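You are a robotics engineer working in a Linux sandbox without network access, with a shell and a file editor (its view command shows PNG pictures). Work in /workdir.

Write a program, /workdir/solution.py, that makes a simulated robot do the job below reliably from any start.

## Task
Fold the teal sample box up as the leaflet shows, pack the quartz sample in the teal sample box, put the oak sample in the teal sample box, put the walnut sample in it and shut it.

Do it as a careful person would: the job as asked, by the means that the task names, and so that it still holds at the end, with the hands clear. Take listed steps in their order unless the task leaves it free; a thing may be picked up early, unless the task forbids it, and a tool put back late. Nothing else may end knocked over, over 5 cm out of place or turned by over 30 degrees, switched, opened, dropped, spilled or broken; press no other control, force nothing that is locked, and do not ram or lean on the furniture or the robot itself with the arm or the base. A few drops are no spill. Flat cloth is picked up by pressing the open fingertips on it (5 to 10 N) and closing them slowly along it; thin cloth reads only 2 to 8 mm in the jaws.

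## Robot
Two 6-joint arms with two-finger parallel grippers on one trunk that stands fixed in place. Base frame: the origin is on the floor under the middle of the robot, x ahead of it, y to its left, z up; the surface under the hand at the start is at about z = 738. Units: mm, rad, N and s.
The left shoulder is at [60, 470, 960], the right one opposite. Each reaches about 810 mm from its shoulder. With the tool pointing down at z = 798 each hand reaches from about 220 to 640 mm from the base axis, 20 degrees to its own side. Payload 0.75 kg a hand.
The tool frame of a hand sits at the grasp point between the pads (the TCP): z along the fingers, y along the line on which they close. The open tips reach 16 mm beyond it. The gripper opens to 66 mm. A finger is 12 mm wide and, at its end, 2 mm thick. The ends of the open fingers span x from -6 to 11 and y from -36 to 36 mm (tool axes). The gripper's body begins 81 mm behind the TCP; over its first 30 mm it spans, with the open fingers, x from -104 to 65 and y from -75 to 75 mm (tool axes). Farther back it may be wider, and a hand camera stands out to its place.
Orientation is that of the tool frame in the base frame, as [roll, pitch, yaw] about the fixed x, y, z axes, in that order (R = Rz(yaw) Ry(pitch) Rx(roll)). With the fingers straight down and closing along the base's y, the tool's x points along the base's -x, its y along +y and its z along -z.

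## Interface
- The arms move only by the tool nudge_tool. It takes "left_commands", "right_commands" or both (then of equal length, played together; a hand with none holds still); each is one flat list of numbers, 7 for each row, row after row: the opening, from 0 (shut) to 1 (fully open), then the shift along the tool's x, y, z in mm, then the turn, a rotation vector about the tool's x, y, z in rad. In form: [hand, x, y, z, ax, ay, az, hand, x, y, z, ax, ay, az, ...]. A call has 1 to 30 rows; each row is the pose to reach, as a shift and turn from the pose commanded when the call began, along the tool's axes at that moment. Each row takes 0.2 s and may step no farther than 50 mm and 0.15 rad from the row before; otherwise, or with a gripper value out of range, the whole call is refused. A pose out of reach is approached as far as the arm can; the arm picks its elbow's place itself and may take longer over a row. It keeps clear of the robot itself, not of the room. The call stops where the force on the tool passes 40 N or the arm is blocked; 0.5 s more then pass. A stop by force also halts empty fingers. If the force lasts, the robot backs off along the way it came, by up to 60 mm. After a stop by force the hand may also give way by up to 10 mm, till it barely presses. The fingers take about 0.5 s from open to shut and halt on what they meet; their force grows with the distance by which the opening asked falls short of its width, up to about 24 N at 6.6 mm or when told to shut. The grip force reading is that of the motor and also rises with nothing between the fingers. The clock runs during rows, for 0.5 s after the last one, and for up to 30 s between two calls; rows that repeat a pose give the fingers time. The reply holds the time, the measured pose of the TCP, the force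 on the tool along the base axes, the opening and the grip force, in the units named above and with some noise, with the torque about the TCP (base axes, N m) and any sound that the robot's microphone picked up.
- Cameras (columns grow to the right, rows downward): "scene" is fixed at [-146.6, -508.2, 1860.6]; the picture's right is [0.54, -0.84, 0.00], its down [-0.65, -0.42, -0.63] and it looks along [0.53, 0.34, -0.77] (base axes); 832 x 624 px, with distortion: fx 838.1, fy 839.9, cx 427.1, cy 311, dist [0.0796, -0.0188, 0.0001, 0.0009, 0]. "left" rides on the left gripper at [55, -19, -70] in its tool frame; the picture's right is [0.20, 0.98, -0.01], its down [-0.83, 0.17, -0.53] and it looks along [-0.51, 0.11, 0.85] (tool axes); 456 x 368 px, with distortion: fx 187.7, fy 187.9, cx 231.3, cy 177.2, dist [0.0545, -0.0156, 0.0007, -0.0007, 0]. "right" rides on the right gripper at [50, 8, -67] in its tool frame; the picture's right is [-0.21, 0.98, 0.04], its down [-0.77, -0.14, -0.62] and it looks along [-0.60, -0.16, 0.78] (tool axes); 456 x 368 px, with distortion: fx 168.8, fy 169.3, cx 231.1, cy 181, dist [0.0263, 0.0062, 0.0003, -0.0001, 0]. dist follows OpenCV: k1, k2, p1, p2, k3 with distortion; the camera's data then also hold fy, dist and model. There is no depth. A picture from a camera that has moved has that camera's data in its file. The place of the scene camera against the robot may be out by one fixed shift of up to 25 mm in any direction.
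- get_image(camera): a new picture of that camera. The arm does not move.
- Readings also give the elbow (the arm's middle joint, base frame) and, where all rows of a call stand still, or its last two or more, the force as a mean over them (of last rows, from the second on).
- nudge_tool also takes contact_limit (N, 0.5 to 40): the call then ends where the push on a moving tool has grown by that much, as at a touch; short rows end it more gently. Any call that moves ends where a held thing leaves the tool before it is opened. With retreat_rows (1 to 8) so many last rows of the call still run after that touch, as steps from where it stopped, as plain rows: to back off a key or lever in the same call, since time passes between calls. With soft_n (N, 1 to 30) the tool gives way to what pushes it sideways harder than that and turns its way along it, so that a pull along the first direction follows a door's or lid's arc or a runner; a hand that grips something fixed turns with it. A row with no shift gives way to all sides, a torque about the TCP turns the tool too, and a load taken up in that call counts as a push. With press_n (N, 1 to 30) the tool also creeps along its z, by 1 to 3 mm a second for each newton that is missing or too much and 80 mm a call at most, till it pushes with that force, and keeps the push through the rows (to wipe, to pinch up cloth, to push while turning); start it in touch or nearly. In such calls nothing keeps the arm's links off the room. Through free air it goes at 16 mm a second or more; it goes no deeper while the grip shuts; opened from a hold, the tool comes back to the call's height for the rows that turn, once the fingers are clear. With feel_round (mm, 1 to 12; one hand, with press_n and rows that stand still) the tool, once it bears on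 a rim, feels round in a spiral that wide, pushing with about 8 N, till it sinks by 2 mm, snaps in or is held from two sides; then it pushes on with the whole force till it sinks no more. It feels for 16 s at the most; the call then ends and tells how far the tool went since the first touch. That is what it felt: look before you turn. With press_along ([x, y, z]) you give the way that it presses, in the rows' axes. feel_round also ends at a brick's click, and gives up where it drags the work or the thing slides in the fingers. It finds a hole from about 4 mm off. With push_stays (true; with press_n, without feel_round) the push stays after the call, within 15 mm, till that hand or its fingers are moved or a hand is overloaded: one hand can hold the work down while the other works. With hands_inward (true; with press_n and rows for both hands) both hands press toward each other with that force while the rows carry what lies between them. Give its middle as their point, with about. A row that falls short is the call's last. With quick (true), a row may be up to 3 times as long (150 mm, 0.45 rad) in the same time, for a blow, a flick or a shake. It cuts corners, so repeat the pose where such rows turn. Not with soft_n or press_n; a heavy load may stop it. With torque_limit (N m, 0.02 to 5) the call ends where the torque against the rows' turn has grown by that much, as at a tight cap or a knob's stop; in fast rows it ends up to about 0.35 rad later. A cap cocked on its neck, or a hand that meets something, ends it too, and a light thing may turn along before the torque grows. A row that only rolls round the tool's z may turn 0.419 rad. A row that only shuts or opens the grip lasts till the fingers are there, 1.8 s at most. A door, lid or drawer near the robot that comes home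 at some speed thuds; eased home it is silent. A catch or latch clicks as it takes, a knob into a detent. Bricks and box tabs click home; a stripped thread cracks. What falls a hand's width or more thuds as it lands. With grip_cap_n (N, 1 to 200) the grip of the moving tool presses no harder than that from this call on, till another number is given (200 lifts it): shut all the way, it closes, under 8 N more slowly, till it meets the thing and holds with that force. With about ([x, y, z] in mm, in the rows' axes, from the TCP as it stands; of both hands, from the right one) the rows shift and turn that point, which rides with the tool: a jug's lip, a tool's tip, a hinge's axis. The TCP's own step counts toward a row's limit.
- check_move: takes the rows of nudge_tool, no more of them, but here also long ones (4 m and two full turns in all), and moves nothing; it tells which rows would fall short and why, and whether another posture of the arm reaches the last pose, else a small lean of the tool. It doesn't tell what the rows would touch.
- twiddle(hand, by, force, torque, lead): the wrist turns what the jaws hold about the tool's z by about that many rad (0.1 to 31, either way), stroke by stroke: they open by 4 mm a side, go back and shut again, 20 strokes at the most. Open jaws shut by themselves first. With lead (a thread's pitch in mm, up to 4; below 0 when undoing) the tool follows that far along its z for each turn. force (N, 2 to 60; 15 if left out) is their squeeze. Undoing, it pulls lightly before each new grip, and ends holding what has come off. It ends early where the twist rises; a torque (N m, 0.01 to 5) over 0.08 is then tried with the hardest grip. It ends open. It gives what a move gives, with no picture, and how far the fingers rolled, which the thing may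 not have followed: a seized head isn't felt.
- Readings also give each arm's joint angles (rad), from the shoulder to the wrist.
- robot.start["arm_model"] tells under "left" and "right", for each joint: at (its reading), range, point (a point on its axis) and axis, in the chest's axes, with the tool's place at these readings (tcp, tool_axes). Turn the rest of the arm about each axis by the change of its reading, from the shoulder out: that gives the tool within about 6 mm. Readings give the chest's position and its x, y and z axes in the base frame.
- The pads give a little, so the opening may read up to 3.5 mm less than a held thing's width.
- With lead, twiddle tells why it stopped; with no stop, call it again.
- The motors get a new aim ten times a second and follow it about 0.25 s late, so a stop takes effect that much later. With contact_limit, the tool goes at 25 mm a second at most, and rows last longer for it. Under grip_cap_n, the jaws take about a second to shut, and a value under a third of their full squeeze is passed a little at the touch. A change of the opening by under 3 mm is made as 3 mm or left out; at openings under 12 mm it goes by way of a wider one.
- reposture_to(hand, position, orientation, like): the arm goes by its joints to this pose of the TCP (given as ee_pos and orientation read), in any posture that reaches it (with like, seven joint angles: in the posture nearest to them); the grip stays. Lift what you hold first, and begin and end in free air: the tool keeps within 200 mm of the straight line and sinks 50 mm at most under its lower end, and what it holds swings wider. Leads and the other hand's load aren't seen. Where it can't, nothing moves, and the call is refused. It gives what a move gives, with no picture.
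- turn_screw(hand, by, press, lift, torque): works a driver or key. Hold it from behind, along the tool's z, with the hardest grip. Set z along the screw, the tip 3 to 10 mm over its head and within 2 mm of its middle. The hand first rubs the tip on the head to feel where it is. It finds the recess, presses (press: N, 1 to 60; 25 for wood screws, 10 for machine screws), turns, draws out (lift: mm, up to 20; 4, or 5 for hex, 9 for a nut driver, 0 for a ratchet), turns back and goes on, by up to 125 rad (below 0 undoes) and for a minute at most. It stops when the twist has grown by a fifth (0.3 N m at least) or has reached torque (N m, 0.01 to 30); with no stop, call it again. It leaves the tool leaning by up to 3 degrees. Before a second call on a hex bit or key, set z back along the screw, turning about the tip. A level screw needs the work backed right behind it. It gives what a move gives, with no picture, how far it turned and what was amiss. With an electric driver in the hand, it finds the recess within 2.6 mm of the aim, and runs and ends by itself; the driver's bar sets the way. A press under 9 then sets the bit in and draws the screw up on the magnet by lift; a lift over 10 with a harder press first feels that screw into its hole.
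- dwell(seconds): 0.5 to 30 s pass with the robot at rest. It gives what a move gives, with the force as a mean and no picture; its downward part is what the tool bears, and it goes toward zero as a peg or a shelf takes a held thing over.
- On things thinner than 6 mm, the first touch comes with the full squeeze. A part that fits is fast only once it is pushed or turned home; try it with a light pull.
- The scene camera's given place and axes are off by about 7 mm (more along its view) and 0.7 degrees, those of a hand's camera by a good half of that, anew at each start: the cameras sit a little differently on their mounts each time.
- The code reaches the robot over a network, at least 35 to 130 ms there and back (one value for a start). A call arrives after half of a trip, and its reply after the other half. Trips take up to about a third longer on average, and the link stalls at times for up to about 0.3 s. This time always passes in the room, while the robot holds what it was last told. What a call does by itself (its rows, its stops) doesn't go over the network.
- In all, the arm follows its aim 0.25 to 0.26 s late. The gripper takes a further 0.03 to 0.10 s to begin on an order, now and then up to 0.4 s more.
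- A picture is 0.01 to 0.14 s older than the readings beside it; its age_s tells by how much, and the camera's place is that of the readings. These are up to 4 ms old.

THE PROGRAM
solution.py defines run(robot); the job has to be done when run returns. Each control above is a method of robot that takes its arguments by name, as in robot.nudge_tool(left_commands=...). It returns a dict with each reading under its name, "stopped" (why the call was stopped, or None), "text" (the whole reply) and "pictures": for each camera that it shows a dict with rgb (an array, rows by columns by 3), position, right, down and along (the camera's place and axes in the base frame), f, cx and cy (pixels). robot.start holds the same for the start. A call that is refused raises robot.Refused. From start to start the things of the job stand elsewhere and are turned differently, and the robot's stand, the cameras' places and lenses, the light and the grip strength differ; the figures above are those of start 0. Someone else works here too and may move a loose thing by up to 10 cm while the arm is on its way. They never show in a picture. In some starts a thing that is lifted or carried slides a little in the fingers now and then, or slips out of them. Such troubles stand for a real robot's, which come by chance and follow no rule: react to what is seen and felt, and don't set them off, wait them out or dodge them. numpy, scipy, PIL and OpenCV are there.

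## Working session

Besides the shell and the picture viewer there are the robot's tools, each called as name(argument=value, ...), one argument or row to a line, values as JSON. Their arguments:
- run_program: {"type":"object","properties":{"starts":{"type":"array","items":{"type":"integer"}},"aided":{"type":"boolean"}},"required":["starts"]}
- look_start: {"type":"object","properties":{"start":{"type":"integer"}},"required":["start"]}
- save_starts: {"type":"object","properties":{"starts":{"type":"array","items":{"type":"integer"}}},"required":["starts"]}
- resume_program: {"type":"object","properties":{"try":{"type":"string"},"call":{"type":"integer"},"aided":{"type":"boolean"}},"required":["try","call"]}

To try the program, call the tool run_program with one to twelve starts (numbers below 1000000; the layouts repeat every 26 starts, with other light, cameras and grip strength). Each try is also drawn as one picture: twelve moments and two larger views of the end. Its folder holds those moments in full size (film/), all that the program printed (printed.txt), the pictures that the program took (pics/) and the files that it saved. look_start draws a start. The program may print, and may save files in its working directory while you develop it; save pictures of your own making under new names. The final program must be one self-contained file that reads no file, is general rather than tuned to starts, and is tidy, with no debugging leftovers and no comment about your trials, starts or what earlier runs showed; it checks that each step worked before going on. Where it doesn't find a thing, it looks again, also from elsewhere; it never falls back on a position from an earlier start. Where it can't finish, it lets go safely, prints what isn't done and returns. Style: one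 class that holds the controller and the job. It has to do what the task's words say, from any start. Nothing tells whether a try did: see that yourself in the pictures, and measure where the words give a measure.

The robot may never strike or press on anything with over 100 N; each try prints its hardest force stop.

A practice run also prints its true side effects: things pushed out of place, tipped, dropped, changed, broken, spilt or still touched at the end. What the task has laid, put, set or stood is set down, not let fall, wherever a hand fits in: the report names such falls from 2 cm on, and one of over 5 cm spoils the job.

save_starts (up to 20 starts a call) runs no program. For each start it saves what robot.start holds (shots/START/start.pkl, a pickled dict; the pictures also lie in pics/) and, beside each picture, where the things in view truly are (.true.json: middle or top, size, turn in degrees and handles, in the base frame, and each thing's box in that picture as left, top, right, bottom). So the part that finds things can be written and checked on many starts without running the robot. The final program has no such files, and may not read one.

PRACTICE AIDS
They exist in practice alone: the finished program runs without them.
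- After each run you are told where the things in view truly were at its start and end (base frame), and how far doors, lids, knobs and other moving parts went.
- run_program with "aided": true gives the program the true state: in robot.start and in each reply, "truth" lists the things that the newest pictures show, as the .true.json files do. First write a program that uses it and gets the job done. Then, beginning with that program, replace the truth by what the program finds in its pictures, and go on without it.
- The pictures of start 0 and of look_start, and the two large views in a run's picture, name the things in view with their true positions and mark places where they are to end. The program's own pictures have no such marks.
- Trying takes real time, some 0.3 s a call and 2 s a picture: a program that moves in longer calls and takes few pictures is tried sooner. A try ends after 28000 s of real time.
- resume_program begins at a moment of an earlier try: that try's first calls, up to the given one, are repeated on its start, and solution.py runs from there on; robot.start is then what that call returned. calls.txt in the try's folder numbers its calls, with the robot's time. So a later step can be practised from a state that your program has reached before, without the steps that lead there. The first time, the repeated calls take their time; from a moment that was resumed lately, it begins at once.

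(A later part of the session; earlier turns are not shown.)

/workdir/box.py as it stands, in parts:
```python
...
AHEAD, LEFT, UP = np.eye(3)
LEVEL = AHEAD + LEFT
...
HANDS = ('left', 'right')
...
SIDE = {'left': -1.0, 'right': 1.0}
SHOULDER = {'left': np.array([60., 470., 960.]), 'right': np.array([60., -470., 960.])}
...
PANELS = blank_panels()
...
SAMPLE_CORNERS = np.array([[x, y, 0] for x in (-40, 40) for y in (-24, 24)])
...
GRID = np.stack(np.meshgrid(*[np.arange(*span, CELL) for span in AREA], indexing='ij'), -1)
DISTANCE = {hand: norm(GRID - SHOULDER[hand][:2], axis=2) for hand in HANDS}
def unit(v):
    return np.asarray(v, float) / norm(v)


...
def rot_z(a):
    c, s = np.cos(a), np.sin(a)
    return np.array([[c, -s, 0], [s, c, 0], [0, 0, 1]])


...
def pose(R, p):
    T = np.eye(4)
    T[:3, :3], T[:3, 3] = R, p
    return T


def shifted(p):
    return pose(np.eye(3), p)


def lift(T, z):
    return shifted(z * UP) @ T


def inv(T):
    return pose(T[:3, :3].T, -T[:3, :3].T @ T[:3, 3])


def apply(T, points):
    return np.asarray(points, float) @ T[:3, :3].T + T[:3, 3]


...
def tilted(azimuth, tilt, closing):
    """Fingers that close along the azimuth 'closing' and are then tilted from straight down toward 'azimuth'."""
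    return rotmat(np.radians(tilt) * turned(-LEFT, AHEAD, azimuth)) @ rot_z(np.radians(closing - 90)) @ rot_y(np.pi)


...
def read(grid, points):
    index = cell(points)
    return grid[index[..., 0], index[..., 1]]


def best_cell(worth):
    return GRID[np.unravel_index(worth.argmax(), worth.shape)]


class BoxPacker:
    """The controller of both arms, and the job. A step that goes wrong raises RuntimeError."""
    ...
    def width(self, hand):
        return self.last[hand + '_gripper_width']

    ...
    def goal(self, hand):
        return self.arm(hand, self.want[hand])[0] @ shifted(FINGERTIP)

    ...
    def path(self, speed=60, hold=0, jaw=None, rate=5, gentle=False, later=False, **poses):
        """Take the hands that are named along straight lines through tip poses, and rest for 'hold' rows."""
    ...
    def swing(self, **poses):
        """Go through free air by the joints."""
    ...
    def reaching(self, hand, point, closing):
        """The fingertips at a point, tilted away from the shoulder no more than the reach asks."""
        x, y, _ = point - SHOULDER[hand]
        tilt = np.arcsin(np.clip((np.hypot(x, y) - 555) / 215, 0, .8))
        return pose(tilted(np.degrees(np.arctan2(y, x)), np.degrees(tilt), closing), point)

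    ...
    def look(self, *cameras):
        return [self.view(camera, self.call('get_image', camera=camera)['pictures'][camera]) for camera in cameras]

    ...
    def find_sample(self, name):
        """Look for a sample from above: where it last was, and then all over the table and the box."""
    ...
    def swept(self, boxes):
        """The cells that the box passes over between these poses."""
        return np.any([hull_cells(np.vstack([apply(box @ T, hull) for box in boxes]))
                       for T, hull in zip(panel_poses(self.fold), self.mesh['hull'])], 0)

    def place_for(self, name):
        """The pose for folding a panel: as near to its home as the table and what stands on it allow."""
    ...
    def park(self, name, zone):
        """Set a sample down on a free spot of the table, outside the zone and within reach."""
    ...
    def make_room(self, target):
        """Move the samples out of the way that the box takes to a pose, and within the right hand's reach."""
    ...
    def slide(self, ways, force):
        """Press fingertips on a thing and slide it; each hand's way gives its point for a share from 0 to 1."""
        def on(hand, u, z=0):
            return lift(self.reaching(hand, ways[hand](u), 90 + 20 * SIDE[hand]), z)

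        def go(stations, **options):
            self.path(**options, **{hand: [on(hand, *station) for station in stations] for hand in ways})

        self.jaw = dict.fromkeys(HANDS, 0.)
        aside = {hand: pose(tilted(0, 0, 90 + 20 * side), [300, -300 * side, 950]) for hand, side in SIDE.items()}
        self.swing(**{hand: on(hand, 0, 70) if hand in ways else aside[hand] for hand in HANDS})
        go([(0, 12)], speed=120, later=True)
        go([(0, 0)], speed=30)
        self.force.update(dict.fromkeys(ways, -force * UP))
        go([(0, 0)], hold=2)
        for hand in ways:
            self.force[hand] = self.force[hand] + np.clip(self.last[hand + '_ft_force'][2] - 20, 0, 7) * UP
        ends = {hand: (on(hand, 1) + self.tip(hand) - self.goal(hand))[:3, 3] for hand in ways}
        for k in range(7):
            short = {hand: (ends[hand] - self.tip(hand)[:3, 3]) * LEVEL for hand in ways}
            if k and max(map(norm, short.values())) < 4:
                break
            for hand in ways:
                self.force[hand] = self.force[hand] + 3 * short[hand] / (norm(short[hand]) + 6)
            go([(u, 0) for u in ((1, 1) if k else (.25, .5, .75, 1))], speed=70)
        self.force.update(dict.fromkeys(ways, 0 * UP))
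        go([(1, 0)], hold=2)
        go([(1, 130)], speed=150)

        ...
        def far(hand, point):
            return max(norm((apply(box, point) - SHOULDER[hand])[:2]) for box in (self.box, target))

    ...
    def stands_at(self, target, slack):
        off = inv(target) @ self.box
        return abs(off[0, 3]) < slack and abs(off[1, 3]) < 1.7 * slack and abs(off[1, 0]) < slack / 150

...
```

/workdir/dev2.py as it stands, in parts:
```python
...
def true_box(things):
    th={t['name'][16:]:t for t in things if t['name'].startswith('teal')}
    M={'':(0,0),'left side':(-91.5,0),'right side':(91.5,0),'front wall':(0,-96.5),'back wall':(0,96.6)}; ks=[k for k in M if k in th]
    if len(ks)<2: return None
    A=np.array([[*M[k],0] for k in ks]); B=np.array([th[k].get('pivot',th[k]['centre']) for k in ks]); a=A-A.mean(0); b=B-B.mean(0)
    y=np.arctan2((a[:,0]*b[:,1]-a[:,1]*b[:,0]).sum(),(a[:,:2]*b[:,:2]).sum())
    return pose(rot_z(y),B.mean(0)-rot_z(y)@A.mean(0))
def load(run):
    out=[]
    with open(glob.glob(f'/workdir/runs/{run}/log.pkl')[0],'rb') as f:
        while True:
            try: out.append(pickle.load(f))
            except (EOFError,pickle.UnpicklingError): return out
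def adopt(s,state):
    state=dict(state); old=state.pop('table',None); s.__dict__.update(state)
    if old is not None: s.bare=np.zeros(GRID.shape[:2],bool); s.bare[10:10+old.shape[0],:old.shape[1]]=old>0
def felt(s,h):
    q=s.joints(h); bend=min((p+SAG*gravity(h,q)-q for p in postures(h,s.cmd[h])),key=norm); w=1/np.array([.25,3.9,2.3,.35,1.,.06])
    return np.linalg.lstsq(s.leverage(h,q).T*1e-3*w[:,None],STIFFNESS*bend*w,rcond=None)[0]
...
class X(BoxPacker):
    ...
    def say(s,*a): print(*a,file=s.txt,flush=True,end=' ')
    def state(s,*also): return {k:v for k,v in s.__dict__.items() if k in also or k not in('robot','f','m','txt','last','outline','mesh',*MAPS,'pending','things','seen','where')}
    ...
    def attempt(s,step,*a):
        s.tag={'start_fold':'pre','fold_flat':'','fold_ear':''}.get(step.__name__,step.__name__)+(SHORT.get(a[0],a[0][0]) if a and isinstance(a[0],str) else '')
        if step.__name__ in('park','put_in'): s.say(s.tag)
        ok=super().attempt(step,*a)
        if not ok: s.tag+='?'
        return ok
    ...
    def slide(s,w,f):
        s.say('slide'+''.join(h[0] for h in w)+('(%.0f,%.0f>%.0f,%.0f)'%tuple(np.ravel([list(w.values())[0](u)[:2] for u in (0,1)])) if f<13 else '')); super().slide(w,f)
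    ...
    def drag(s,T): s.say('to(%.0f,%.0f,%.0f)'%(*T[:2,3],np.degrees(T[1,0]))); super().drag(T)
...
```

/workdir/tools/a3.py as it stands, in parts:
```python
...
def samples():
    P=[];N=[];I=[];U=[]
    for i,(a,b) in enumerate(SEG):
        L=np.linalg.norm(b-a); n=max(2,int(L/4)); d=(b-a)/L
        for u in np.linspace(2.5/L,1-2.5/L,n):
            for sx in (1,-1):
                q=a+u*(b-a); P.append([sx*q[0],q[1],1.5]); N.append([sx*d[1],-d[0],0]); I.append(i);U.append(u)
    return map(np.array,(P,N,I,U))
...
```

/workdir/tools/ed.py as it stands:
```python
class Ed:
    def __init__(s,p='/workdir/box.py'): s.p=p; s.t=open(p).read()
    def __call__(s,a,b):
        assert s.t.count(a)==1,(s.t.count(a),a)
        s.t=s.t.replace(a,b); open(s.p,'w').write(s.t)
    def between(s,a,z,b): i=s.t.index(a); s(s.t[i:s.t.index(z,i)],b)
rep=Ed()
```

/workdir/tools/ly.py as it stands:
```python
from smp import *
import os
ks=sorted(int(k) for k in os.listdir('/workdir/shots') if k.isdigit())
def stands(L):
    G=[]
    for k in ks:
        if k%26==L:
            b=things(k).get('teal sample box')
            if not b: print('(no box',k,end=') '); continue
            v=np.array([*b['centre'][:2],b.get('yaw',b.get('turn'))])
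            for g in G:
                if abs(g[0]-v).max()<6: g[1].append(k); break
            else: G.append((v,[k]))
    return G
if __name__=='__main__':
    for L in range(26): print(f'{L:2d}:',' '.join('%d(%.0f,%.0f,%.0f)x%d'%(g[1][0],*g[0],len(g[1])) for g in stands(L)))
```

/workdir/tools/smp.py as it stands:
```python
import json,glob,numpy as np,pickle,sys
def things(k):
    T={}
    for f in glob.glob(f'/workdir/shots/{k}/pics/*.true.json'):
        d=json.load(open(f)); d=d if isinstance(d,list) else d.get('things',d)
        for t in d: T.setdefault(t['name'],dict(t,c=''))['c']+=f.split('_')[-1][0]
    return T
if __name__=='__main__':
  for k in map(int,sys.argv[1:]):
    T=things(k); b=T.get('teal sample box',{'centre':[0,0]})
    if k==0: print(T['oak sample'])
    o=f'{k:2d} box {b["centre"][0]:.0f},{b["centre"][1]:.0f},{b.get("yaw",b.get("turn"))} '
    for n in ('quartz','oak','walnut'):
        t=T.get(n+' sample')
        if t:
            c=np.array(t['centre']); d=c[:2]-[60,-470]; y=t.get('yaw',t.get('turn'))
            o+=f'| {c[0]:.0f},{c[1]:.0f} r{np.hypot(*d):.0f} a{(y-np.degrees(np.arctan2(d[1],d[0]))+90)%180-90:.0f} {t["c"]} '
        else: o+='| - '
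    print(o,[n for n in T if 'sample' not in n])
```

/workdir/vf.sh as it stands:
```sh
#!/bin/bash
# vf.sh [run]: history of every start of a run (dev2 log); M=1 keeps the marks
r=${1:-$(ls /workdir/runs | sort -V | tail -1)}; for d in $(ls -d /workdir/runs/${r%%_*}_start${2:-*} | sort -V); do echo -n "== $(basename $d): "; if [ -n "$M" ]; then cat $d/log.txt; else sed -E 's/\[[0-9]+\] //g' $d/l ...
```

```bash
cd /workdir/tools && cat > fe.py <<'EOF'
# fe.py run a b: right/left tip in the base frame, force, and true sample places
from m2 import *
run=sys.argv[1]; a,b=map(int,sys.argv[2:4]); s=BoxPacker(Fake); prev={}; shown={}
for e in load(run)[1:]:
    if e['kind'] not in('move','pic') or not a<=e['n']<=b: continue
    s.last=e['last']; adopt(s,e['state']); out=''
    for h in HANDS:
        p=s.tip(h)[:3,3]-s.box[2,3]*UP; g=s.goal(h)[:3,3]-s.box[2,3]*UP; key=np.r_[p,g,s.width(h),s.pushing[h]/3]
        if h in prev and abs(key-prev[h]).max()<1: continue
        prev[h]=key; out+=' %s(%.0f %.0f %.0f|%.0f %.0f %.0f|P%.0f %.0f %.0f F%.0f %.0f %.0f ft%.0f %.0f %.0f)'%(h[0].upper(),*p,*(p-g),*s.pushing[h],*felt(s,h),*s.last[h+'_ft_force'])
    for t in e['r'].get('truth',[]):
        if t['name'].endswith(' sample'):
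            c=apply(s.gauge,t['centre']); n=t['name'][0]
            if n not in shown or norm(shown[n]-c)>2: out+=' %s=(%.0f,%.0f,%.0f y%.0f)'%(n,*(c-s.box[2,3]*UP),t.get('yaw',t.get('turn',0))); shown[n]=c
    B=true_box(e['r'].get('truth',[]))
    if B is not None:
        B=s.gauge@B; v=np.r_[B[:2,3],np.degrees(np.arctan2(B[1,0],B[0,0]))]
        if 'B' not in shown or abs(v-shown['B']).max()>2: out+=' B=(%.0f,%.0f,%.0f)'%tuple(v); shown['B']=v
    if out: print(e['n'],out.replace('-0 ','0 '),(e['last']['stopped'] or '')[:60])
EOF
python3 fe.py 095_start217 28 85; python3 fe.py 095_start246 44 135
```

```text
28  L(282 481 154|-1 0 -1|P0 0 0 F-1 1 7 ft-4 -2 -2) R(478 -88 144|1 -1 4|P0 0 0 F-2 -1 9 ft-2 -2 -4) q=(620,169,9 y-53) o=(550,63,9 y109) w=(557,-82,9 y-50) B=(307,168,36) 
29  R(447 -115 219|0 0 1|P0 0 0 F0 0 -3 ft12 11 2) 
32  L(301 300 201|1 0 -0|P0 0 0 F2 -2 3 ft0 0 -3) R(558 -81 88|-1 1 -1|P0 0 0 F5 3 -4 ft-10 -7 1) 
33  R(560 -81 21|1 1 3|P0 0 0 F9 7 -18 ft0 0 6) 
34  R(560 -81 21|2 2 2|P0 0 -11 F0 0 -16 ft5 5 14) 
35  R(506 -130 20|1 0 1|P-2 -2 -11 F-7 -6 3 ft7 7 2) w=(507,-128,9 y-50) 
36  R(505 -130 19|0 0 1|P0 0 0 F2 1 -5 ft-7 -5 5) 
37  R(504 -132 147|-1 -2 -1|P0 0 0 F-5 -4 17 ft0 0 -5) 
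38  R(492 -133 215|-1 0 1|P0 0 0 F-3 -2 5 ft8 6 -0) 
41  R(509 -129 92|1 0 -1|P0 0 0 F2 2 -6 ft-8 -6 0) 
42  R(500 -116 106|-1 3 2|P0 0 0 F-1 -1 7 ft5 4 -2) 
44  R(507 -129 92|-1 -1 -1|P0 0 0 F-2 -2 -4 ft2 1 4) 
45  R(506 -128 9|0 0 -1|P0 0 0 F4 3 -15 ft2 1 4) 
46  R(505 -127 2|0 0 -1|P0 0 0 F5 4 -18 ft2 2 2) 
47  R(505 -128 -0|0 0 -4|P0 0 0 F0 1 -9 ft0 0 3) 
48  R(508 -129 31|0 -1 -3|P0 0 0 F0 0 10 ft1 1 -5) w=(509,-130,40 y-51) 
49  R(565 -282 33|0 -2 -1|P0 0 0 F-3 -1 8 ft14 6 -4) w=(567,-280,42 y18) 
51  R(564 -282 -0|-1 -1 -2|P0 0 0 F3 1 -10 ft-1 0 3) w=(566,-280,9 y20) 
52  R(564 -281 -1|0 -1 -2|P0 0 0 F0 0 -8 ft5 2 5) 
53  R(564 -281 75|0 -1 2|P0 0 0 F1 0 7 ft0 1 -5) 
54  R(554 -285 104|1 0 1|P0 0 0 F-6 -2 6 ft12 5 -2) 
56  R(550 63 88|0 1 -0|P0 0 0 F9 10 -8 ft-5 -5 2) 
57  R(551 65 24|1 3 6|P0 0 0 F13 14 -14 ft-8 -7 7) 
58  R(551 65 24|2 3 5|P0 0 -11 F1 1 -17 ft0 -1 16) 
59  R(446 -78 4|-4 -8 -15|P-2 -2 -11 F-2 -2 10 ft1 1 -5) o=(554,60,9 y106) 
60  R(445 -77 3|-5 -7 -15|P-1 0 -11 F3 3 -7 ft-10 -10 2) 
62  R(445 -74 5|-5 -4 -14|P2 3 -11 F3 3 -7 ft-9 -10 2) 
64  R(446 -72 6|-4 -2 -13|P4 5 -11 F4 4 -7 ft-3 -4 2) 
65  R(448 -70 6|-2 0 -12|P5 7 -11 F-1 0 -2 ft5 4 0) 
66  R(447 -73 6|-3 -3 -12|P0 0 0 F1 1 1 ft-2 -1 -2) 
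67  R(450 -71 149|0 -1 0|P0 0 0 F-4 -5 15 ft1 1 -4) 
68  R(468 -103 202|0 1 0|P0 0 0 F2 2 -1 ft8 8 0) 
71  R(554 59 86|-1 0 -2|P0 0 0 F14 15 -9 ft-8 -9 3) 
72  R(556 63 24|2 4 5|P0 0 0 F12 13 -13 ft-9 -8 7) 
73  R(557 63 24|2 4 5|P0 0 -11 F5 5 -20 ft4 5 14) 
74  R(439 -73 3|-6 -8 -15|P-2 -2 -11 F-2 -2 13 ft1 0 -4) o=(556,59,9 y106) 
75  R(440 -72 2|-5 -7 -16|P-1 0 -11 F1 1 -4 ft-9 -9 2) 
76  R(441 -70 3|-4 -5 -15|P0 1 -11 F0 0 -4 ft2 1 2) 
78  R(441 -68 4|-4 -3 -15|P3 4 -11 F3 4 -6 ft-7 -8 1) 
79  R(440 -67 5|-5 -2 -14|P4 6 -11 F4 4 -7 ft-6 -6 1) 
80  R(441 -65 5|-4 0 -14|P5 7 -11 F1 1 -3 ft-3 -1 0) 
81  R(443 -68 6|-2 -3 -12|P0 0 0 F1 1 0 ft-5 -3 -2) 
82  R(446 -66 149|1 -1 0|P0 0 0 F0 0 7 ft0 0 -3) 
83  R(469 -105 200|0 1 1|P0 0 0 F-1 -1 1 ft8 8 0) 
44  L(287 333 150|0 0 -0|P0 0 0 F0 1 6 ft-2 0 -2) R(643 -359 1|0 1 -0|P0 0 0 F10 1 -21 ft1 1 8) q=(644,-363,9 y-170) o=(590,-247,9 y124) w=(648,-85,9 y14) B=(401,136,66) 
45  R(643 -361 74|0 0 1|P0 0 0 F-1 0 8 ft4 0 -4) 
46  R(632 -363 104|1 0 1|P0 0 0 F-8 -2 9 ft18 3 -2) 
48  L(342 162 71|1 0 -0|P0 0 0 F3 -4 -8 ft-5 6 0) R(300 -299 209|0 1 -1|P0 0 0 F0 0 -4 ft6 4 2) 
49  L(342 163 2|0 0 1|P0 0 0 F4 -5 -21 ft-1 2 8) 
50  L(342 163 2|1 0 1|P0 0 -13 F2 -3 -28 ft2 0 19) 
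51  L(417 67 3|0 2 1|P2 -2 -13 F8 -11 -27 ft-11 12 21) w=(670,-104,9 y43) B=(472,39,64) 
52  L(417 66 2|0 1 1|P0 0 0 F5 -6 -11 ft-4 5 10) 
53  L(416 63 131|-1 -1 -0|P0 0 0 F0 0 6 ft1 -1 -6) 
54  L(271 200 340|1 0 1|P0 0 0 F-3 3 -2 ft6 -6 4) R(270 -200 339|0 0 0|P0 0 0 F0 1 1 ft-3 -4 -4) 
61  L(269 200 346|-1 0 2|P0 0 0 F0 0 2 ft-4 6 -5) 
62  R(270 -199 344|0 1 -1|P0 0 0 F0 0 2 ft-4 -5 -3) 
65  R(517 -170 194|-1 1 -1|P0 0 0 F7 4 -9 ft0 0 3) 
69  L(269 200 349|-1 0 0|P0 0 0 F1 -1 2 ft-5 6 -6) 
70  R(516 -173 201|1 0 0|P0 0 0 F-2 -1 1 ft8 5 -2) 
73  R(517 -172 192|-1 -1 -3|P0 0 0 F8 5 -6 ft-6 -3 0) 
76  R(671 -103 95|-3 -1 -1|P0 0 0 F3 1 -1 ft-12 -7 1) 
77  R(672 -102 96|-1 -1 -0|P0 0 0 F2 1 -1 ft-14 -6 -0) 
78  R(635 -139 91|0 0 -0|P0 0 0 F-7 -4 8 ft13 6 -3) 
80  R(672 -103 94|-1 -2 -2|P0 0 0 F3 2 -2 ft-12 -7 1) 
81  R(672 -101 11|1 0 -2|P0 0 0 F11 7 -11 ft1 1 2) 
82  R(672 -102 6|0 -1 -0|P0 0 0 F14 9 -14 ft8 4 9) 
83  R(672 -101 6|0 0 0|P0 0 0 F14 9 -13 ft5 3 8) 
84  R(673 -103 35|0 -2 -1|P0 0 0 F-20 -12 18 ft3 1 -6) w=(671,-106,38 y46) 
85  R(700 -452 38|0 -2 2|P0 0 0 F7 0 -3 ft-4 0 -0) w=(698,-453,40 y5) 
87  R(702 -449 7|2 1 3|P0 0 0 F11 0 -12 ft-8 0 7) w=(700,-450,9 y4) 
88  R(702 -449 6|1 1 2|P0 0 0 F10 0 -10 ft-9 0 8) 
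89  R(699 -449 74|-1 1 -2|P0 0 0 F-10 -1 10 ft3 1 -5) 
90  R(648 -452 90|1 0 -1|P0 0 0 F-14 0 11 ft10 0 -4) 
92  L(292 193 128|12 -19 57|P0 0 0 F1 -1 -11 ft0 -1 3) R(619 -127 74|44 -88 3|P0 0 0 F2 2 -3 ft-10 -5 2) 
93  L(279 212 71|0 1 -0|P0 0 0 F3 -3 -16 ft1 -2 3) R(575 -38 71|0 0 -1|P0 0 0 F5 5 -7 ft-1 -2 1) 
94  L(279 213 2|0 2 1|P0 0 0 F2 -3 -17 ft0 0 6) R(576 -37 7|2 2 5|P0 0 0 F11 10 -14 ft-9 -8 8) 
95  L(279 213 2|0 2 0|P0 0 -13 F1 -2 -24 ft1 -1 21) R(577 -37 6|2 2 5|P0 0 -13 F4 3 -22 ft1 1 14) 
96  L(282 214 2|0 0 0|P3 1 -12 F0 0 -3 ft1 -2 1) R(569 -44 12|0 0 0|P-3 -1 -13 F1 1 -3 ft-7 -5 3) B=(469,37,62) stopped in row 3 (left hand): the force on the tool passed i
97  L(281 214 2|0 0 0|P0 0 0 F1 0 -2 ft-2 2 2) R(569 -42 14|0 2 1|P0 0 0 F-7 -6 7 ft-1 0 -2) 
98  L(281 214 139|-1 0 -1|P0 0 0 F0 1 10 ft1 0 -5) 
99  R(545 -63 136|0 1 -4|P0 0 0 F-15 -12 17 ft2 2 -4) 
100  L(282 215 140|0 0 -0|P0 0 0 F-1 1 9 ft1 0 -5) 
101  R(545 -63 140|0 1 0|P0 0 0 F-7 -6 10 ft2 2 -6) 
102  L(270 200 338|0 0 -1|P0 0 0 F-2 1 11 ft0 0 -4) R(271 -200 338|1 0 -1|P0 0 0 F-4 -4 2 ft5 6 2) 
103  L(270 200 339|0 0 -0|P0 0 0 F-1 0 8 ft0 0 -4) 
108  L(280 214 71|0 0 -1|P0 0 0 F0 1 -8 ft1 -2 4) R(569 -44 71|0 -1 -0|P0 0 0 F7 6 -5 ft-9 -6 2) 
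109  L(280 217 2|-1 2 1|P0 0 0 F4 -5 -21 ft0 1 8) R(571 -43 6|2 0 5|P0 0 0 F13 11 -16 ft-9 -7 8) 
110  L(280 216 2|-1 2 1|P0 0 -13 F2 -3 -27 ft-2 1 20) R(572 -43 6|3 1 5|P0 0 -13 F4 4 -23 ft-4 -3 16) 
111  L(462 257 2|-4 1 1|P3 1 -13 F10 -2 -19 ft-14 5 22) R(418 -130 4|6 -3 3|P-3 -1 -13 F-5 -1 -13 ft10 6 8) B=(461,-3,21) 
112  L(464 257 2|-3 1 1|P4 1 -13 F9 -1 -18 ft-15 5 21) R(417 -130 4|4 -3 3|P-3 0 -13 F-4 1 -14 ft11 4 9) 
114  L(466 257 3|-1 1 1|P0 0 0 F7 -3 -11 ft-10 4 8) R(416 -129 4|4 -2 3|P0 0 0 F-1 1 1 ft6 5 -2) 
115  L(466 257 132|-1 1 0|P0 0 0 F-2 1 11 ft0 0 -6) R(413 -127 132|0 0 0|P0 0 0 F-1 -1 8 ft1 1 -4) 
116  L(270 200 340|0 0 1|P0 0 0 F-1 0 5 ft2 -1 -2) R(271 -200 338|1 0 -1|P0 0 0 F-4 -4 2 ft5 6 3) 
122  L(350 222 71|-1 0 -1|P0 0 0 F1 1 -7 ft2 -2 3) R(482 -130 71|0 -1 -1|P0 0 0 F4 3 -4 ft-9 -6 2) 
123  L(351 224 2|0 2 1|P0 0 0 F5 -4 -21 ft1 0 10) R(483 -129 4|1 0 2|P0 0 0 F5 4 -18 ft-1 -1 7) 
124  L(351 224 2|0 2 0|P0 0 -13 F3 -3 -26 ft2 -1 16) R(483 -129 4|1 0 3|P0 0 -13 F1 0 -20 ft4 3 19) 
125  L(364 239 2|-9 -7 1|P2 2 -13 F10 2 -23 ft-13 0 22) R(420 -133 4|8 -7 3|P-3 0 -13 F-4 3 -15 ft11 4 7) B=(446,-3,14) 
126  L(366 240 2|-7 -6 1|P3 3 -13 F11 2 -23 ft-13 -1 21) R(418 -133 4|6 -6 3|P-4 1 -13 F-6 3 -11 ft10 2 8) 
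127  L(370 243 2|-3 -3 1|P4 5 -13 F10 3 -25 ft-13 -1 22) R(413 -129 4|1 -2 3|P-5 3 -13 F-7 1 -5 ft9 0 6) 
129  L(372 246 2|0 1 1|P6 7 -13 F10 4 -24 ft-9 -4 20) R(408 -124 4|-5 3 3|P-4 4 -13 F-4 2 -7 ft2 -3 6) B=(445,1,12) 
132  L(373 247 2|1 1 1|P0 0 0 F3 -2 -9 ft-4 3 13) R(411 -126 5|-2 1 4|P0 0 0 F1 1 1 ft-2 -3 -1) 
133  L(372 246 130|-1 0 -1|P0 0 0 F-2 2 13 ft0 0 -5) R(411 -126 131|-1 1 -0|P0 0 0 F-3 -3 13 ft0 2 -5) 
134  L(270 201 339|0 1 -0|P0 0 0 F0 -1 7 ft0 -1 -4) R(271 -200 338|1 0 -1|P0 0 0 F-5 -5 4 ft6 6 2) 
```

```bash
cd /workdir && cat > solution.py <<'EOF'
import sys; sys.path.insert(0,'/workdir')
from dev2 import *
@guarded
def run(s):
    e=[e for e in load('095_start217') if e.get('n')==54 and e['kind']=='move'][0]; adopt(s,e['state']); s.calls=0
    def true(n):
        s.look('scene','right'); t=s.things[n+' sample']; return np.r_[apply(s.gauge,t['centre'])[:2],s.box[2,3]+18.5]
    def go(hand,n,d,closing=None,F=11,back=0):
        top=true(n); d=np.r_[d,0]
        if closing is not None:
            x,y,_=top-SHOULDER[hand]; az=np.degrees(np.arctan2(y,x))
            s.reaching=lambda h,p,c:BoxPacker.reaching(s,h,p,az+closing)
        p=top-back*unit(d)
        try: s.slide({hand:lambda u:p+u*d},F)
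        finally: s.__dict__.pop('reaching',None)
        s.say(hand,n,closing,F,'->',(true(n)-top)[:2].round(),f'[{s.calls}]\n')
    s.state=lambda *a:{k:v for k,v in X.state(s,*a).items() if k not in('reaching','state')}
    go('left','oak',[0,-40]); go('left','oak',[0,40])
    go('right','oak',[-18,-24],90); go('left','oak',np.array([550,63])-true('oak')[:2])
    go('right','oak',[-18,-24],None,18); go('left','oak',np.array([550,63])-true('oak')[:2])
    go('right','oak',[-18,-24],None,6); go('left','oak',np.array([550,63])-true('oak')[:2])
    go('left','quartz',[0,-30])
EOF
```

```text
(no output)
```

resume_program(
  try="095_start217",
  call=54,
  aided=true,
)

```text
start 217: the program ran to its end; ended at 206 s after 117 calls; force stops 0; side effects: none; picture: runs/096_start217/film.png
truly, at the start (base frame, mm): teal sample box middle [308.0, 167.0, 751.0], turned 36.0 degrees; quartz sample middle [620.0, 169.0, 760.0], turned -53.0 degrees; teal sample box inside top [307.0, 169.0, 753.0], turned 36.0 degrees; oak sample middle [551.0, 63.0, 760.0], turned 109.0 degrees; walnut sample middle [479.0, -87.0, 760.0], turned -51.0 degrees; teal sample box left front ear middle [285.0, -1.0, 751.0], turned to -0.0 degrees (shut 90.0, open 0.0); teal sample box inner wall middle [413.0, 22.0, 751.0], turned to 0.0 degrees (shut 90.0, open 0.0); teal sample box wall top middle [396.0, 45.0, 751.0], turned to -0.0 degrees (shut 90.0, open 0.0); teal sample box front wall middle [379.0, 68.0, 751.0], turned to -0.0 degrees (shut 90.0, open 0.0); teal sample box right side middle [402.0, 236.0, 751.0], turned to 0.0 degrees (shut 90.0, open 0.0); teal sample box right back ear middle [331.0, 335.0, 751.0], turned to 0.0 degrees (shut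 90.0, open 0.0); teal sample box left side middle [213.0, 98.0, 751.0], turned to 0.0 degrees (shut 90.0, open 0.0); teal sample box back wall middle [236.0, 266.0, 751.0], turned to -0.0 degrees (shut 90.0, open 0.0); teal sample box right front ear middle [474.0, 137.0, 751.0], turned to -0.0 degrees (shut 90.0, open 0.0); teal sample box right lid wing middle [252.0, 427.0, 751.0], turned to 0.0 degrees (shut 90.0, open 0.0); leaflet middle [628.0, 448.0, 882.0], turned -41.0 degrees
truly, at the end (base frame, mm): teal sample box middle [308.0, 167.0, 751.0], turned 36.0 degrees; quartz sample middle [617.0, 143.0, 760.0], turned -54.0 degrees; teal sample box inside top [307.0, 169.0, 753.0], turned 36.0 degrees; oak sample middle [540.0, 48.0, 760.0], turned 110.0 degrees; walnut sample middle [568.0, -280.0, 760.0], turned 20.0 degrees; teal sample box right front ear middle [474.0, 137.0, 751.0], turned to -0.0 degrees (shut 90.0, open 0.0); teal sample box inner wall middle [413.0, 22.0, 751.0], turned to 0.0 degrees (shut 90.0, open 0.0); teal sample box right side middle [402.0, 236.0, 751.0], turned to 0.0 degrees (shut 90.0, open 0.0); teal sample box wall top middle [396.0, 45.0, 751.0], turned to -0.0 degrees (shut 90.0, open 0.0); teal sample box front wall middle [379.0, 68.0, 751.0], turned to -0.0 degrees (shut 90.0, open 0.0); leaflet middle [628.0, 448.0, 882.0], turned -41.0 degrees; teal sample box left front ear middle [285.0, -1.0, 751.0], turned to -0.0 degrees (shut 90.0, open 0.0); teal sample box right back ear middle [331.0, 335.0, 751.0], turned to 0.0 degrees (shut 90.0, open 0.0); teal sample box back wall middle [236.0, 266.0, 751.0], turned to -0.0 degrees (shut 90.0, open 0.0); teal sample box left side middle [213.0, 98.0, 751.0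], turned to 0.0 degrees (shut 90.0, open 0.0)
truly, parts that move: teal sample box left front ear turns from 90 (shut) to 0 (open) degrees: -0 at the start, -0 to -0 on the way, -0 at the end; teal sample box inner wall turns from 90 (shut) to 0 (open) degrees: 0 at the start, 0 to 0 on the way, 0 at the end; teal sample box wall top turns from 90 (shut) to 0 (open) degrees: -0 at the start, -0 to -0 on the way, -0 at the end; teal sample box front wall turns from 90 (shut) to 0 (open) degrees: -0 at the start, -0 to -0 on the way, -0 at the end; teal sample box right side turns from 90 (shut) to 0 (open) degrees: 0 at the start, 0 to 0 on the way, 0 at the end; teal sample box right back ear turns from 90 (shut) to 0 (open) degrees: 0 at the start, 0 to 0 on the way, 0 at the end; teal sample box left side turns from 90 (shut) to 0 (open) degrees: 0 at the start, 0 to 0 on the way, 0 at the end; teal sample box back wall turns from 90 (shut) to 0 (open) degrees: -0 at the start, -0 to -0 on the way, -0 at the end
```

```bash
cd /workdir && M=1 ./vf.sh
```

```text
== 096_start217: slidel(550,63>550,23) (6 oak moved 30) (7 oak moved 16) left oak None 11 -> [  2. -32.] [16]
 slidel(552,31>552,71) (22 oak moved 33) left oak None 11 -> [ 0. 33.] [26]
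 slider(552,64>534,40) right oak 90 11 -> [-5. -5.] [36]
 slidel(547,59>550,63) left oak None 11 -> [0. 0.] [49]
 slider (55 oak moved 15) right oak None 18 -> [-1. -1.] [64]
 slidel(546,58>550,63) left oak None 11 -> [0. 1.] [78]
 slider(546,59>528,35) (84 oak moved 14) right oak None 6 -> [ -8. -11.] [88]
 slidel(538,48>550,63) left oak None 11 -> [ 1. -0.] [101]
 slidel(620,169>620,139) (107 quartz moved 14) (108 quartz moved 17) left quartz None 11 -> [ -3. -26.] [117]
 END 117 
```

```bash
cd /workdir/tools && python3 fe.py 096_start217 3 14; echo; python3 fe.py 096_start217 29 34; echo;  python3 fe.py 096_start217 52 62; echo; python3 fe.py 096_start217 81 86
```

```text
3  L(550 63 87|0 0 -1|P0 0 0 F8 -7 -8 ft-10 8 1) R(301 -299 200|1 1 -1|P0 0 0 F-2 0 -3 ft5 4 0) q=(620,169,9 y-53) o=(550,63,9 y109) w=(566,-280,9 y20) B=(307,168,36) 
4  L(552 61 22|2 -2 3|P0 0 0 F5 -4 -14 ft4 -3 8) 
5  L(552 61 22|2 -2 3|P0 0 -11 F-3 2 -14 ft1 -1 11) 
6  L(559 29 22|9 6 4|P0 -3 -11 F6 -10 -22 ft0 5 16) o=(556,34,9 y110) 
7  L(545 16 23|-5 -7 4|P-1 -4 -11 F1 -5 -12 ft11 -8 6) o=(544,23,9 y109) 
10  L(545 16 23|-5 -7 4|P3 -1 -11 F1 2 -7 ft-3 0 5) 
11  L(546 17 23|-4 -6 4|P4 0 -11 F3 3 -8 ft3 -7 6) 
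12  L(557 28 23|7 5 4|P5 1 -11 F-3 6 -4 ft-1 -3 6) o=(552,31,9 y109) 
13  L(556 28 23|6 5 5|P0 0 0 F-3 1 3 ft0 1 -1) 
14  L(550 22 148|0 -1 -0|P0 0 0 F-2 2 6 ft1 -1 -4) 

29  L(300 301 201|0 1 -0|P0 0 0 F-1 1 -3 ft6 -4 0) R(551 64 86|-1 0 -3|P0 0 0 F12 13 -8 ft-8 -10 3) q=(620,169,9 y-53) o=(552,64,9 y109) w=(566,-280,9 y20) B=(307,168,36) 
30  R(553 66 24|1 2 6|P0 0 0 F17 18 -16 ft-6 -6 6) 
31  R(553 67 24|1 3 5|P0 0 -11 F3 3 -19 ft-1 -2 14) 
32  R(534 40 24|0 0 5|P-1 -2 -11 F-12 -14 -2 ft7 9 5) o=(547,59,10 y109) 
33  R(536 41 23|2 1 5|P0 0 0 F7 7 -9 ft-8 -8 5) 
34  R(535 38 148|1 -2 -0|P0 0 0 F-6 -6 9 ft1 2 -5) 

52  L(300 300 201|0 0 -0|P0 0 0 F-3 2 1 ft6 -4 0) R(547 59 86|0 0 -2|P0 0 0 F12 13 -8 ft-7 -10 3) q=(620,169,9 y-53) o=(547,59,9 y109) w=(566,-280,9 y20) B=(307,168,36) 
53  R(548 62 24|1 3 5|P0 0 0 F10 11 -12 ft-7 -8 7) 
54  R(548 62 23|1 3 5|P0 0 -18 F1 1 -24 ft5 4 20) 
55  R(521 38 19|-8 3 1|P-1 -2 -18 F1 -1 -15 ft-3 0 13) o=(538,56,20 y109) 
56  R(524 39 18|-5 4 -1|P0 -2 -18 F13 10 -30 ft-13 -11 22) o=(542,58,20 y109) 
58  R(526 39 18|-3 4 -1|P3 -2 -18 F11 5 -28 ft-4 2 20) o=(544,59,20 y109) 
60  R(527 39 17|-2 4 -1|P6 -3 -18 F12 3 -27 ft-4 4 18) 
61  R(527 39 18|-2 4 -1|P0 0 0 F2 1 -6 ft1 3 4) 
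62  R(531 32 149|2 -3 0|P0 0 0 F-4 -4 8 ft0 1 -4) o=(546,58,9 y110) 

81  L(300 300 201|0 0 -0|P0 0 0 F-3 3 2 ft6 -4 -1) R(545 59 87|-1 0 -2|P0 0 0 F15 16 -10 ft-8 -10 2) q=(620,169,9 y-53) o=(546,59,9 y110) w=(566,-280,9 y20) B=(307,168,36) 
82  R(547 61 24|1 2 5|P0 0 0 F11 12 -12 ft-7 -7 7) 
83  R(547 62 24|1 3 5|P0 0 -6 F4 5 -14 ft-2 -4 11) 
84  R(529 36 23|1 1 5|P-1 -2 -6 F-9 -10 0 ft3 5 2) o=(538,48,9 y110) 
85  R(530 37 23|2 2 5|P0 0 0 F7 7 -11 ft-3 -2 4) 
86  R(529 34 148|1 -1 -1|P0 0 0 F-9 -10 11 ft0 1 -6) 
```

```bash
cd /workdir/tools && cat > e.py <<'EOF'
from ed import rep
rep.between("    def fetch(self, name):","    def park(self, name, zone):",'''    def rake(self, T, move):
        """Hook the right fingertips behind a sample and pull it in."""
        away = (T[:3, 3] - SHOULDER['right']) * LEVEL
        behind = min((SAMPLE_CORNERS @ T[:3, :3].T @ unit(away)).max() + 12, 760 - norm(away))

        def at(u, z):
            point = T[:3, 3] + behind * unit(away) + u * move + z * UP
            return self.reaching('right', point, np.degrees(np.arctan2(away[1], away[0])) + 90)

        self.jaw['right'] = 34.
        self.swing(right=at(0, 60))
        self.move('right', at(0, -9), at(.5, -9), at(1, -9), at(.95, -5), at(.95, 80))

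    def fetch(self, name):
        """Slide a sample that the right jaws cannot grasp toward them, with the hand that is nearer to it."""
        top = self.samples[name][:3, 3]
        hand = min(HANDS, key=lambda hand: read(DISTANCE[hand], top))
        room = self.room(name, self.swept([self.box]))
        way = np.min([read(room, top[:2] + u * (GRID - top[:2])) + 30 * (1 - u) for u in (.25, .5, .75, 1)], 0)
        spot = best_cell(5 * np.minimum(way, 720 - DISTANCE[hand]).clip(None, 0) - DISTANCE['right'].clip(550)
                         - .2 * norm(GRID - top[:2], axis=2))
        move = np.r_[spot - top[:2], 0]
        if hand == 'right':
            self.rake(self.samples[name], move)
        else:
            self.slide({hand: lambda u: top + u * move}, 11)
        self.find_sample(name)

''')
rep('''            self.void = self.void | ((GRID - apply(self.box, crease + length * out)[:2]) @ (self.box[:2, :3] @ out) > -15)
''','''            beyond = (GRID - apply(self.box, crease + length * out)[:2]) @ (self.box[:2, :3] @ out)
            self.void = self.void | (beyond > -15)
''')
EOF
python3 e.py; cat > oh.py <<'EOF'
# stands at which only one hand reaches the blank
import sys; sys.path.insert(0,'/workdir')
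from box import *
from ly import stands,things
import pickle
class R: start=pickle.load(open('/workdir/shots/0/start.pkl','rb'))
s=BoxPacker(R); P=np.array([[*p,0] for v in PANELS.values() for p in v[3]])
for L in range(26):
    for v,ks in stands(L):
        s.box=pose(rot_z(np.radians(v[2])),[*v[:2],740]); T=shifted([419,0,740]); out=[]; lf=things(ks[0]).get('leaflet')
        def slide(ways,f): out.append(ways)
        s.slide=slide; s.drag(T); w=out[0]
        def gap(B): return round(-apply(inv(pose(rot_z(np.radians(lf.get('yaw',lf.get('turn')))),lf['centre']))@B,P)[:,1].max()) if lf else None
        if len(w)==1:
            (h,f),=w.items(); E=shifted(f(1)-f(0))@s.box; print(ks[0],v.round(),h,'->',E[:2,3].round(),'leaf',gap(s.box),gap(E),end=' | ')
EOF
python3 oh.py; python3 - <<'EOF'
import sys; sys.path.insert(0,'/workdir')
from dev2 import *
o=None
for e in load('095_start246'):
    for t in e.get('r',{}).get('truth',[]):
        if t['name']=='leaflet' and (o is None or norm(np.subtract(o,t['centre']))>1): o=t['centre']; print(e.get('n'),{k:v for k,v in t.items() if k!='box'})
EOF
cd ..; cat > solution.py <<'EOF'
import sys; sys.path.insert(0,'/workdir')
from dev2 import *
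@guarded
def run(s):
    e=[e for e in load('095_start217') if e.get('n')==54 and e['kind']=='move'][0]; adopt(s,e['state']); s.calls=0
    def true(n):
        s.look('scene','right'); t=s.things[n+' sample']; return pose(rot_z(np.radians(t['yaw'])),np.r_[apply(s.gauge,t['centre'])[:2],s.box[2,3]+18.5])
    def rake(n,d):
        T=true(n); a=(T[:3,3]-SHOULDER['right'])*LEVEL; s.attempt(s.rake,T,-d*unit(a)); U=true(n)
        s.say(n,'r%.0f a%.0f'%(norm(a),np.degrees(np.arccos(abs(unit(a)@T[:3,0])))),d,'->',(U-T)[:2,3].round(),f'[{s.calls}]\n')
    def put(n,p):
        top=true(n)[:3,3]; d=np.r_[p-top[:2],0]; s.attempt(s.slide,{'left':lambda u:top+u*d},11); s.say('put',(true(n)[:2,3]-p).round())
    put('oak',[600,20]); rake('oak',120)
    put('oak',[620,15]); rake('oak',140)
    put('oak',[580,-30]); rake('oak',140)
    put('quartz',[620,10]); rake('quartz',100)
EOF
```

```text
211 [401. 602.  39.] left -> [460.  14.] leaf None None | 4 [482. 263.  14.] left -> [435.   2.] leaf None None | 271 [407. 274.   7.] left -> [427.   0.] leaf None None | 246 [396. 136.  66.] left -> [478.  39.] leaf None None | 250 [426. 281.   7.] left -> [427.   0.] leaf None None | 100 [444. 312.  -4.] left -> [414.   0.] leaf None None | 50 [470. 239.  32.] left -> [453.  10.] leaf None None | 76 {'name': 'leaflet', 'centre': [680.0, 261.0, 874.0], 'size': [420.0, 193.0, 265.0], 'yaw': -63.0, 'tilt': 0, 'foot_top_z': [742.0, 1007.0]}
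```

resume_program(
  try="095_start217",
  call=54,
  aided=true,
)

```text
start 217: the program ran to its end; ended at 202 s after 96 calls; force stops 1, the hardest at 54 N; side effects: none; picture: runs/097_start217/film.png
truly, at the start (base frame, mm): teal sample box middle [308.0, 167.0, 751.0], turned 36.0 degrees; quartz sample middle [620.0, 169.0, 760.0], turned -53.0 degrees; teal sample box inside top [307.0, 169.0, 753.0], turned 36.0 degrees; oak sample middle [551.0, 63.0, 760.0], turned 109.0 degrees; walnut sample middle [479.0, -87.0, 760.0], turned -51.0 degrees; teal sample box left front ear middle [285.0, -1.0, 751.0], turned to -0.0 degrees (shut 90.0, open 0.0); teal sample box inner wall middle [413.0, 22.0, 751.0], turned to 0.0 degrees (shut 90.0, open 0.0); teal sample box wall top middle [396.0, 45.0, 751.0], turned to -0.0 degrees (shut 90.0, open 0.0); teal sample box front wall middle [379.0, 68.0, 751.0], turned to -0.0 degrees (shut 90.0, open 0.0); teal sample box right side middle [402.0, 236.0, 751.0], turned to 0.0 degrees (shut 90.0, open 0.0); teal sample box right back ear middle [331.0, 335.0, 751.0], turned to 0.0 degrees (shut 90.0, open 0.0); teal sample box left side middle [213.0, 98.0, 751.0], turned to 0.0 degrees (shut 90.0, open 0.0); teal sample box back wall middle [236.0, 266.0, 751.0], turned to -0.0 degrees (shut 90.0, open 0.0); teal sample box right front ear middle [474.0, 137.0, 751.0], turned to -0.0 degrees (shut 90.0, open 0.0); teal sample box right lid wing middle [252.0, 427.0, 751.0], turned to 0.0 degrees (shut 90.0, open 0.0); leaflet middle [628.0, 448.0, 882.0], turned -41.0 degrees
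truly, at the end (base frame, mm): teal sample box middle [308.0, 167.0, 751.0], turned 36.0 degrees; quartz sample middle [635.0, 56.0, 760.0], turned -54.0 degrees; teal sample box inside top [307.0, 169.0, 753.0], turned 36.0 degrees; oak sample middle [572.0, -21.0, 760.0], turned 113.0 degrees; teal sample box inner wall middle [413.0, 22.0, 751.0], turned to 0.0 degrees (shut 90.0, open 0.0); teal sample box right front ear middle [474.0, 137.0, 751.0], turned to -0.0 degrees (shut 90.0, open 0.0); teal sample box wall top middle [396.0, 45.0, 751.0], turned to -0.0 degrees (shut 90.0, open 0.0); teal sample box front wall middle [379.0, 68.0, 751.0], turned to -0.0 degrees (shut 90.0, open 0.0); teal sample box left front ear middle [285.0, -1.0, 751.0], turned to -0.0 degrees (shut 90.0, open 0.0); teal sample box right side middle [402.0, 236.0, 751.0], turned to 0.0 degrees (shut 90.0, open 0.0); teal sample box left side middle [213.0, 98.0, 751.0], turned to 0.0 degrees (shut 90.0, open 0.0); leaflet middle [628.0, 448.0, 882.0], turned -41.0 degrees
truly, parts that move: teal sample box left front ear turns from 90 (shut) to 0 (open) degrees: -0 at the start, -0 to -0 on the way, -0 at the end; teal sample box inner wall turns from 90 (shut) to 0 (open) degrees: 0 at the start, 0 to 0 on the way, 0 at the end; teal sample box wall top turns from 90 (shut) to 0 (open) degrees: -0 at the start, -0 to -0 on the way, -0 at the end; teal sample box front wall turns from 90 (shut) to 0 (open) degrees: -0 at the start, -0 to -0 on the way, -0 at the end; teal sample box right side turns from 90 (shut) to 0 (open) degrees: 0 at the start, 0 to 0 on the way, 0 at the end; teal sample box right back ear turns from 90 (shut) to 0 (open) degrees: 0 at the start, 0 to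 0 on the way, 0 at the end; teal sample box left side turns from 90 (shut) to 0 (open) degrees: 0 at the start, 0 to 0 on the way, 0 at the end; teal sample box back wall turns from 90 (shut) to 0 (open) degrees: -0 at the start, -0 to -0 on the way, -0 at the end
```

```bash
cd /workdir && M=1 ./vf.sh
```

```text
== 097_start217: slidel(550,63>600,20) (6 oak moved 52) put [-11.   8.] <13 ! rake: the right hand cannot reach [613.  51. 758.]> oak r726 a66 120 -> [0. 0.] [20]
 slidel(589,28>620,15) (26 oak moved 13) put [-19.   7.] <39 ! rake: the right hand cannot reach [622.  41. 758.]> <43 ! reposture_to was refused: it found no way there; nothing moved> <44 ! reposture_to was refused: it found no way there; nothing moved> oak r731 a68 140 -> [0. 0.] [46]
 slidel(601,22>580,-30) <52 ! slide: stopped in row 4 (left hand): the force on the tool passed its limit at 54 N> put [21. 51.] <62 ! rake: stopped in row 30 (left hand): the arm was blocked (hand on the other arm)> oak r730 a68 140 -> [0. 0.] [69]
 slidel(620,169>620,10) (76 quartz moved 114) (76 oak moved 39) put [14. 46.] <89 ! rake: the right hand cannot reach [620.  43. 758.]> <93 ! reposture_to was refused: it found no way there; nothing moved> <94 ! reposture_to was refused: it found no way there; nothing moved> quartz r778 a84 100 -> [0. 0.] [96]
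 END 96 
```

```bash
cd /workdir/tools && cat > e.py <<'EOF'
from ed import rep
rep('''        if hand == 'right':
            self.rake(self.samples[name], move)
        else:
            self.slide({hand: lambda u: top + u * move}, 11)
''','''        if hand == 'right':
            self.rake(self.samples[name], move)
        else:
            self.swing(right=aside('right'))
            self.attempt(self.slide, {hand: lambda u: top + u * move}, 11)
            self.swing(left=aside('left'))
''')
rep('''        self.swing(right=at(0, 60))
''','''        self.swing(left=aside('left'), right=at(0, 60))
''')
rep('''        aside = {hand: pose(tilted(0, 0, 90 + 20 * side), [300, -300 * side, 950]) for hand, side in SIDE.items()}
''','')
rep("else aside[hand] for hand in HANDS}","else aside(hand) for hand in HANDS}")
rep('''def camera_pose(picture):''','''def aside(hand, x=300, y=300, z=950):
    """A pose for a hand in free air on its own side."""
    return pose(tilted(0, 0, 90 + 20 * SIDE[hand]), [x, -y * SIDE[hand], z])


def camera_pose(picture):''')
rep('''        for x, y, z in ((270, 200, 1080), (300, 380, 1100), (400, 200, 1100)):
            self.swing(**{hand: pose(tilted(0, 0, 90 + 20 * SIDE[hand]), [x, -y * SIDE[hand], z]) for hand in HANDS})
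''','''        for stand in ((270, 200, 1080), (300, 380, 1100), (400, 200, 1100)):
            self.swing(**{hand: aside(hand, *stand) for hand in HANDS})
''')
rep('''            for aside in (back, 0 * back):''','''            for shift in (back, 0 * back):''')
rep("*[shifted(aside) @ lift(T, z)","*[shifted(shift) @ lift(T, z)")
rep.between("        spots = {}\n","            if far(hand, spot) < 690",'''        spots, front = {}, -125 if self.fold['front wall'] < 20 else -55
        for hand, x, y in (('left', -25, 60), ('left', -25, 175), ('left', -25, 250),
                           ('right', -70, front), ('right', -25, front)):
            spot = np.array([np.clip(330 - apply(self.box, y * LEFT)[0], x, 70), y, 1.5])
''')
rep('''        for _ in range(7):
            target = self.place_for('near side')
            self.make_room(target)
            if not self.stands_at(target, 9):''','''        for slack in (9, 9, 9, 9, 10, 12, 14, 16, 18, 20):
            target = self.place_for('near side')
            self.make_room(target)
            if not self.stands_at(target, slack):''')
rep("if self.stands_at(target, 9) and self.survey","if self.stands_at(target, slack) and self.survey")
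rep('''        for _ in range(6):
            self.make_room(target)
            if self.stands_at(target, 12):''','''        for slack in (12, 12, 12, 12, 15, 18, 22, 26):
            self.make_room(target)
            if self.stands_at(target, slack):''')
EOF
python3 e.py; python3 oh.py; cd ..; sed -i "s/s.say('put',/s.swing(left=aside('left')); s.say('put',/; s/top=true(n)\[:3,3\]; d=/top=true(n)[:3,3]; s.swing(right=aside('right')); d=/" solution.py
```

```text
211 [401. 602.  39.] left -> [460.  14.] leaf None None | 4 [482. 263.  14.] left -> [435.   2.] leaf None None | 250 [426. 281.   7.] left -> [427.   0.] leaf None None | 100 [444. 312.  -4.] left -> [414.   0.] leaf None None | 50 [470. 239.  32.] left -> [453.  10.] leaf None None | 
```

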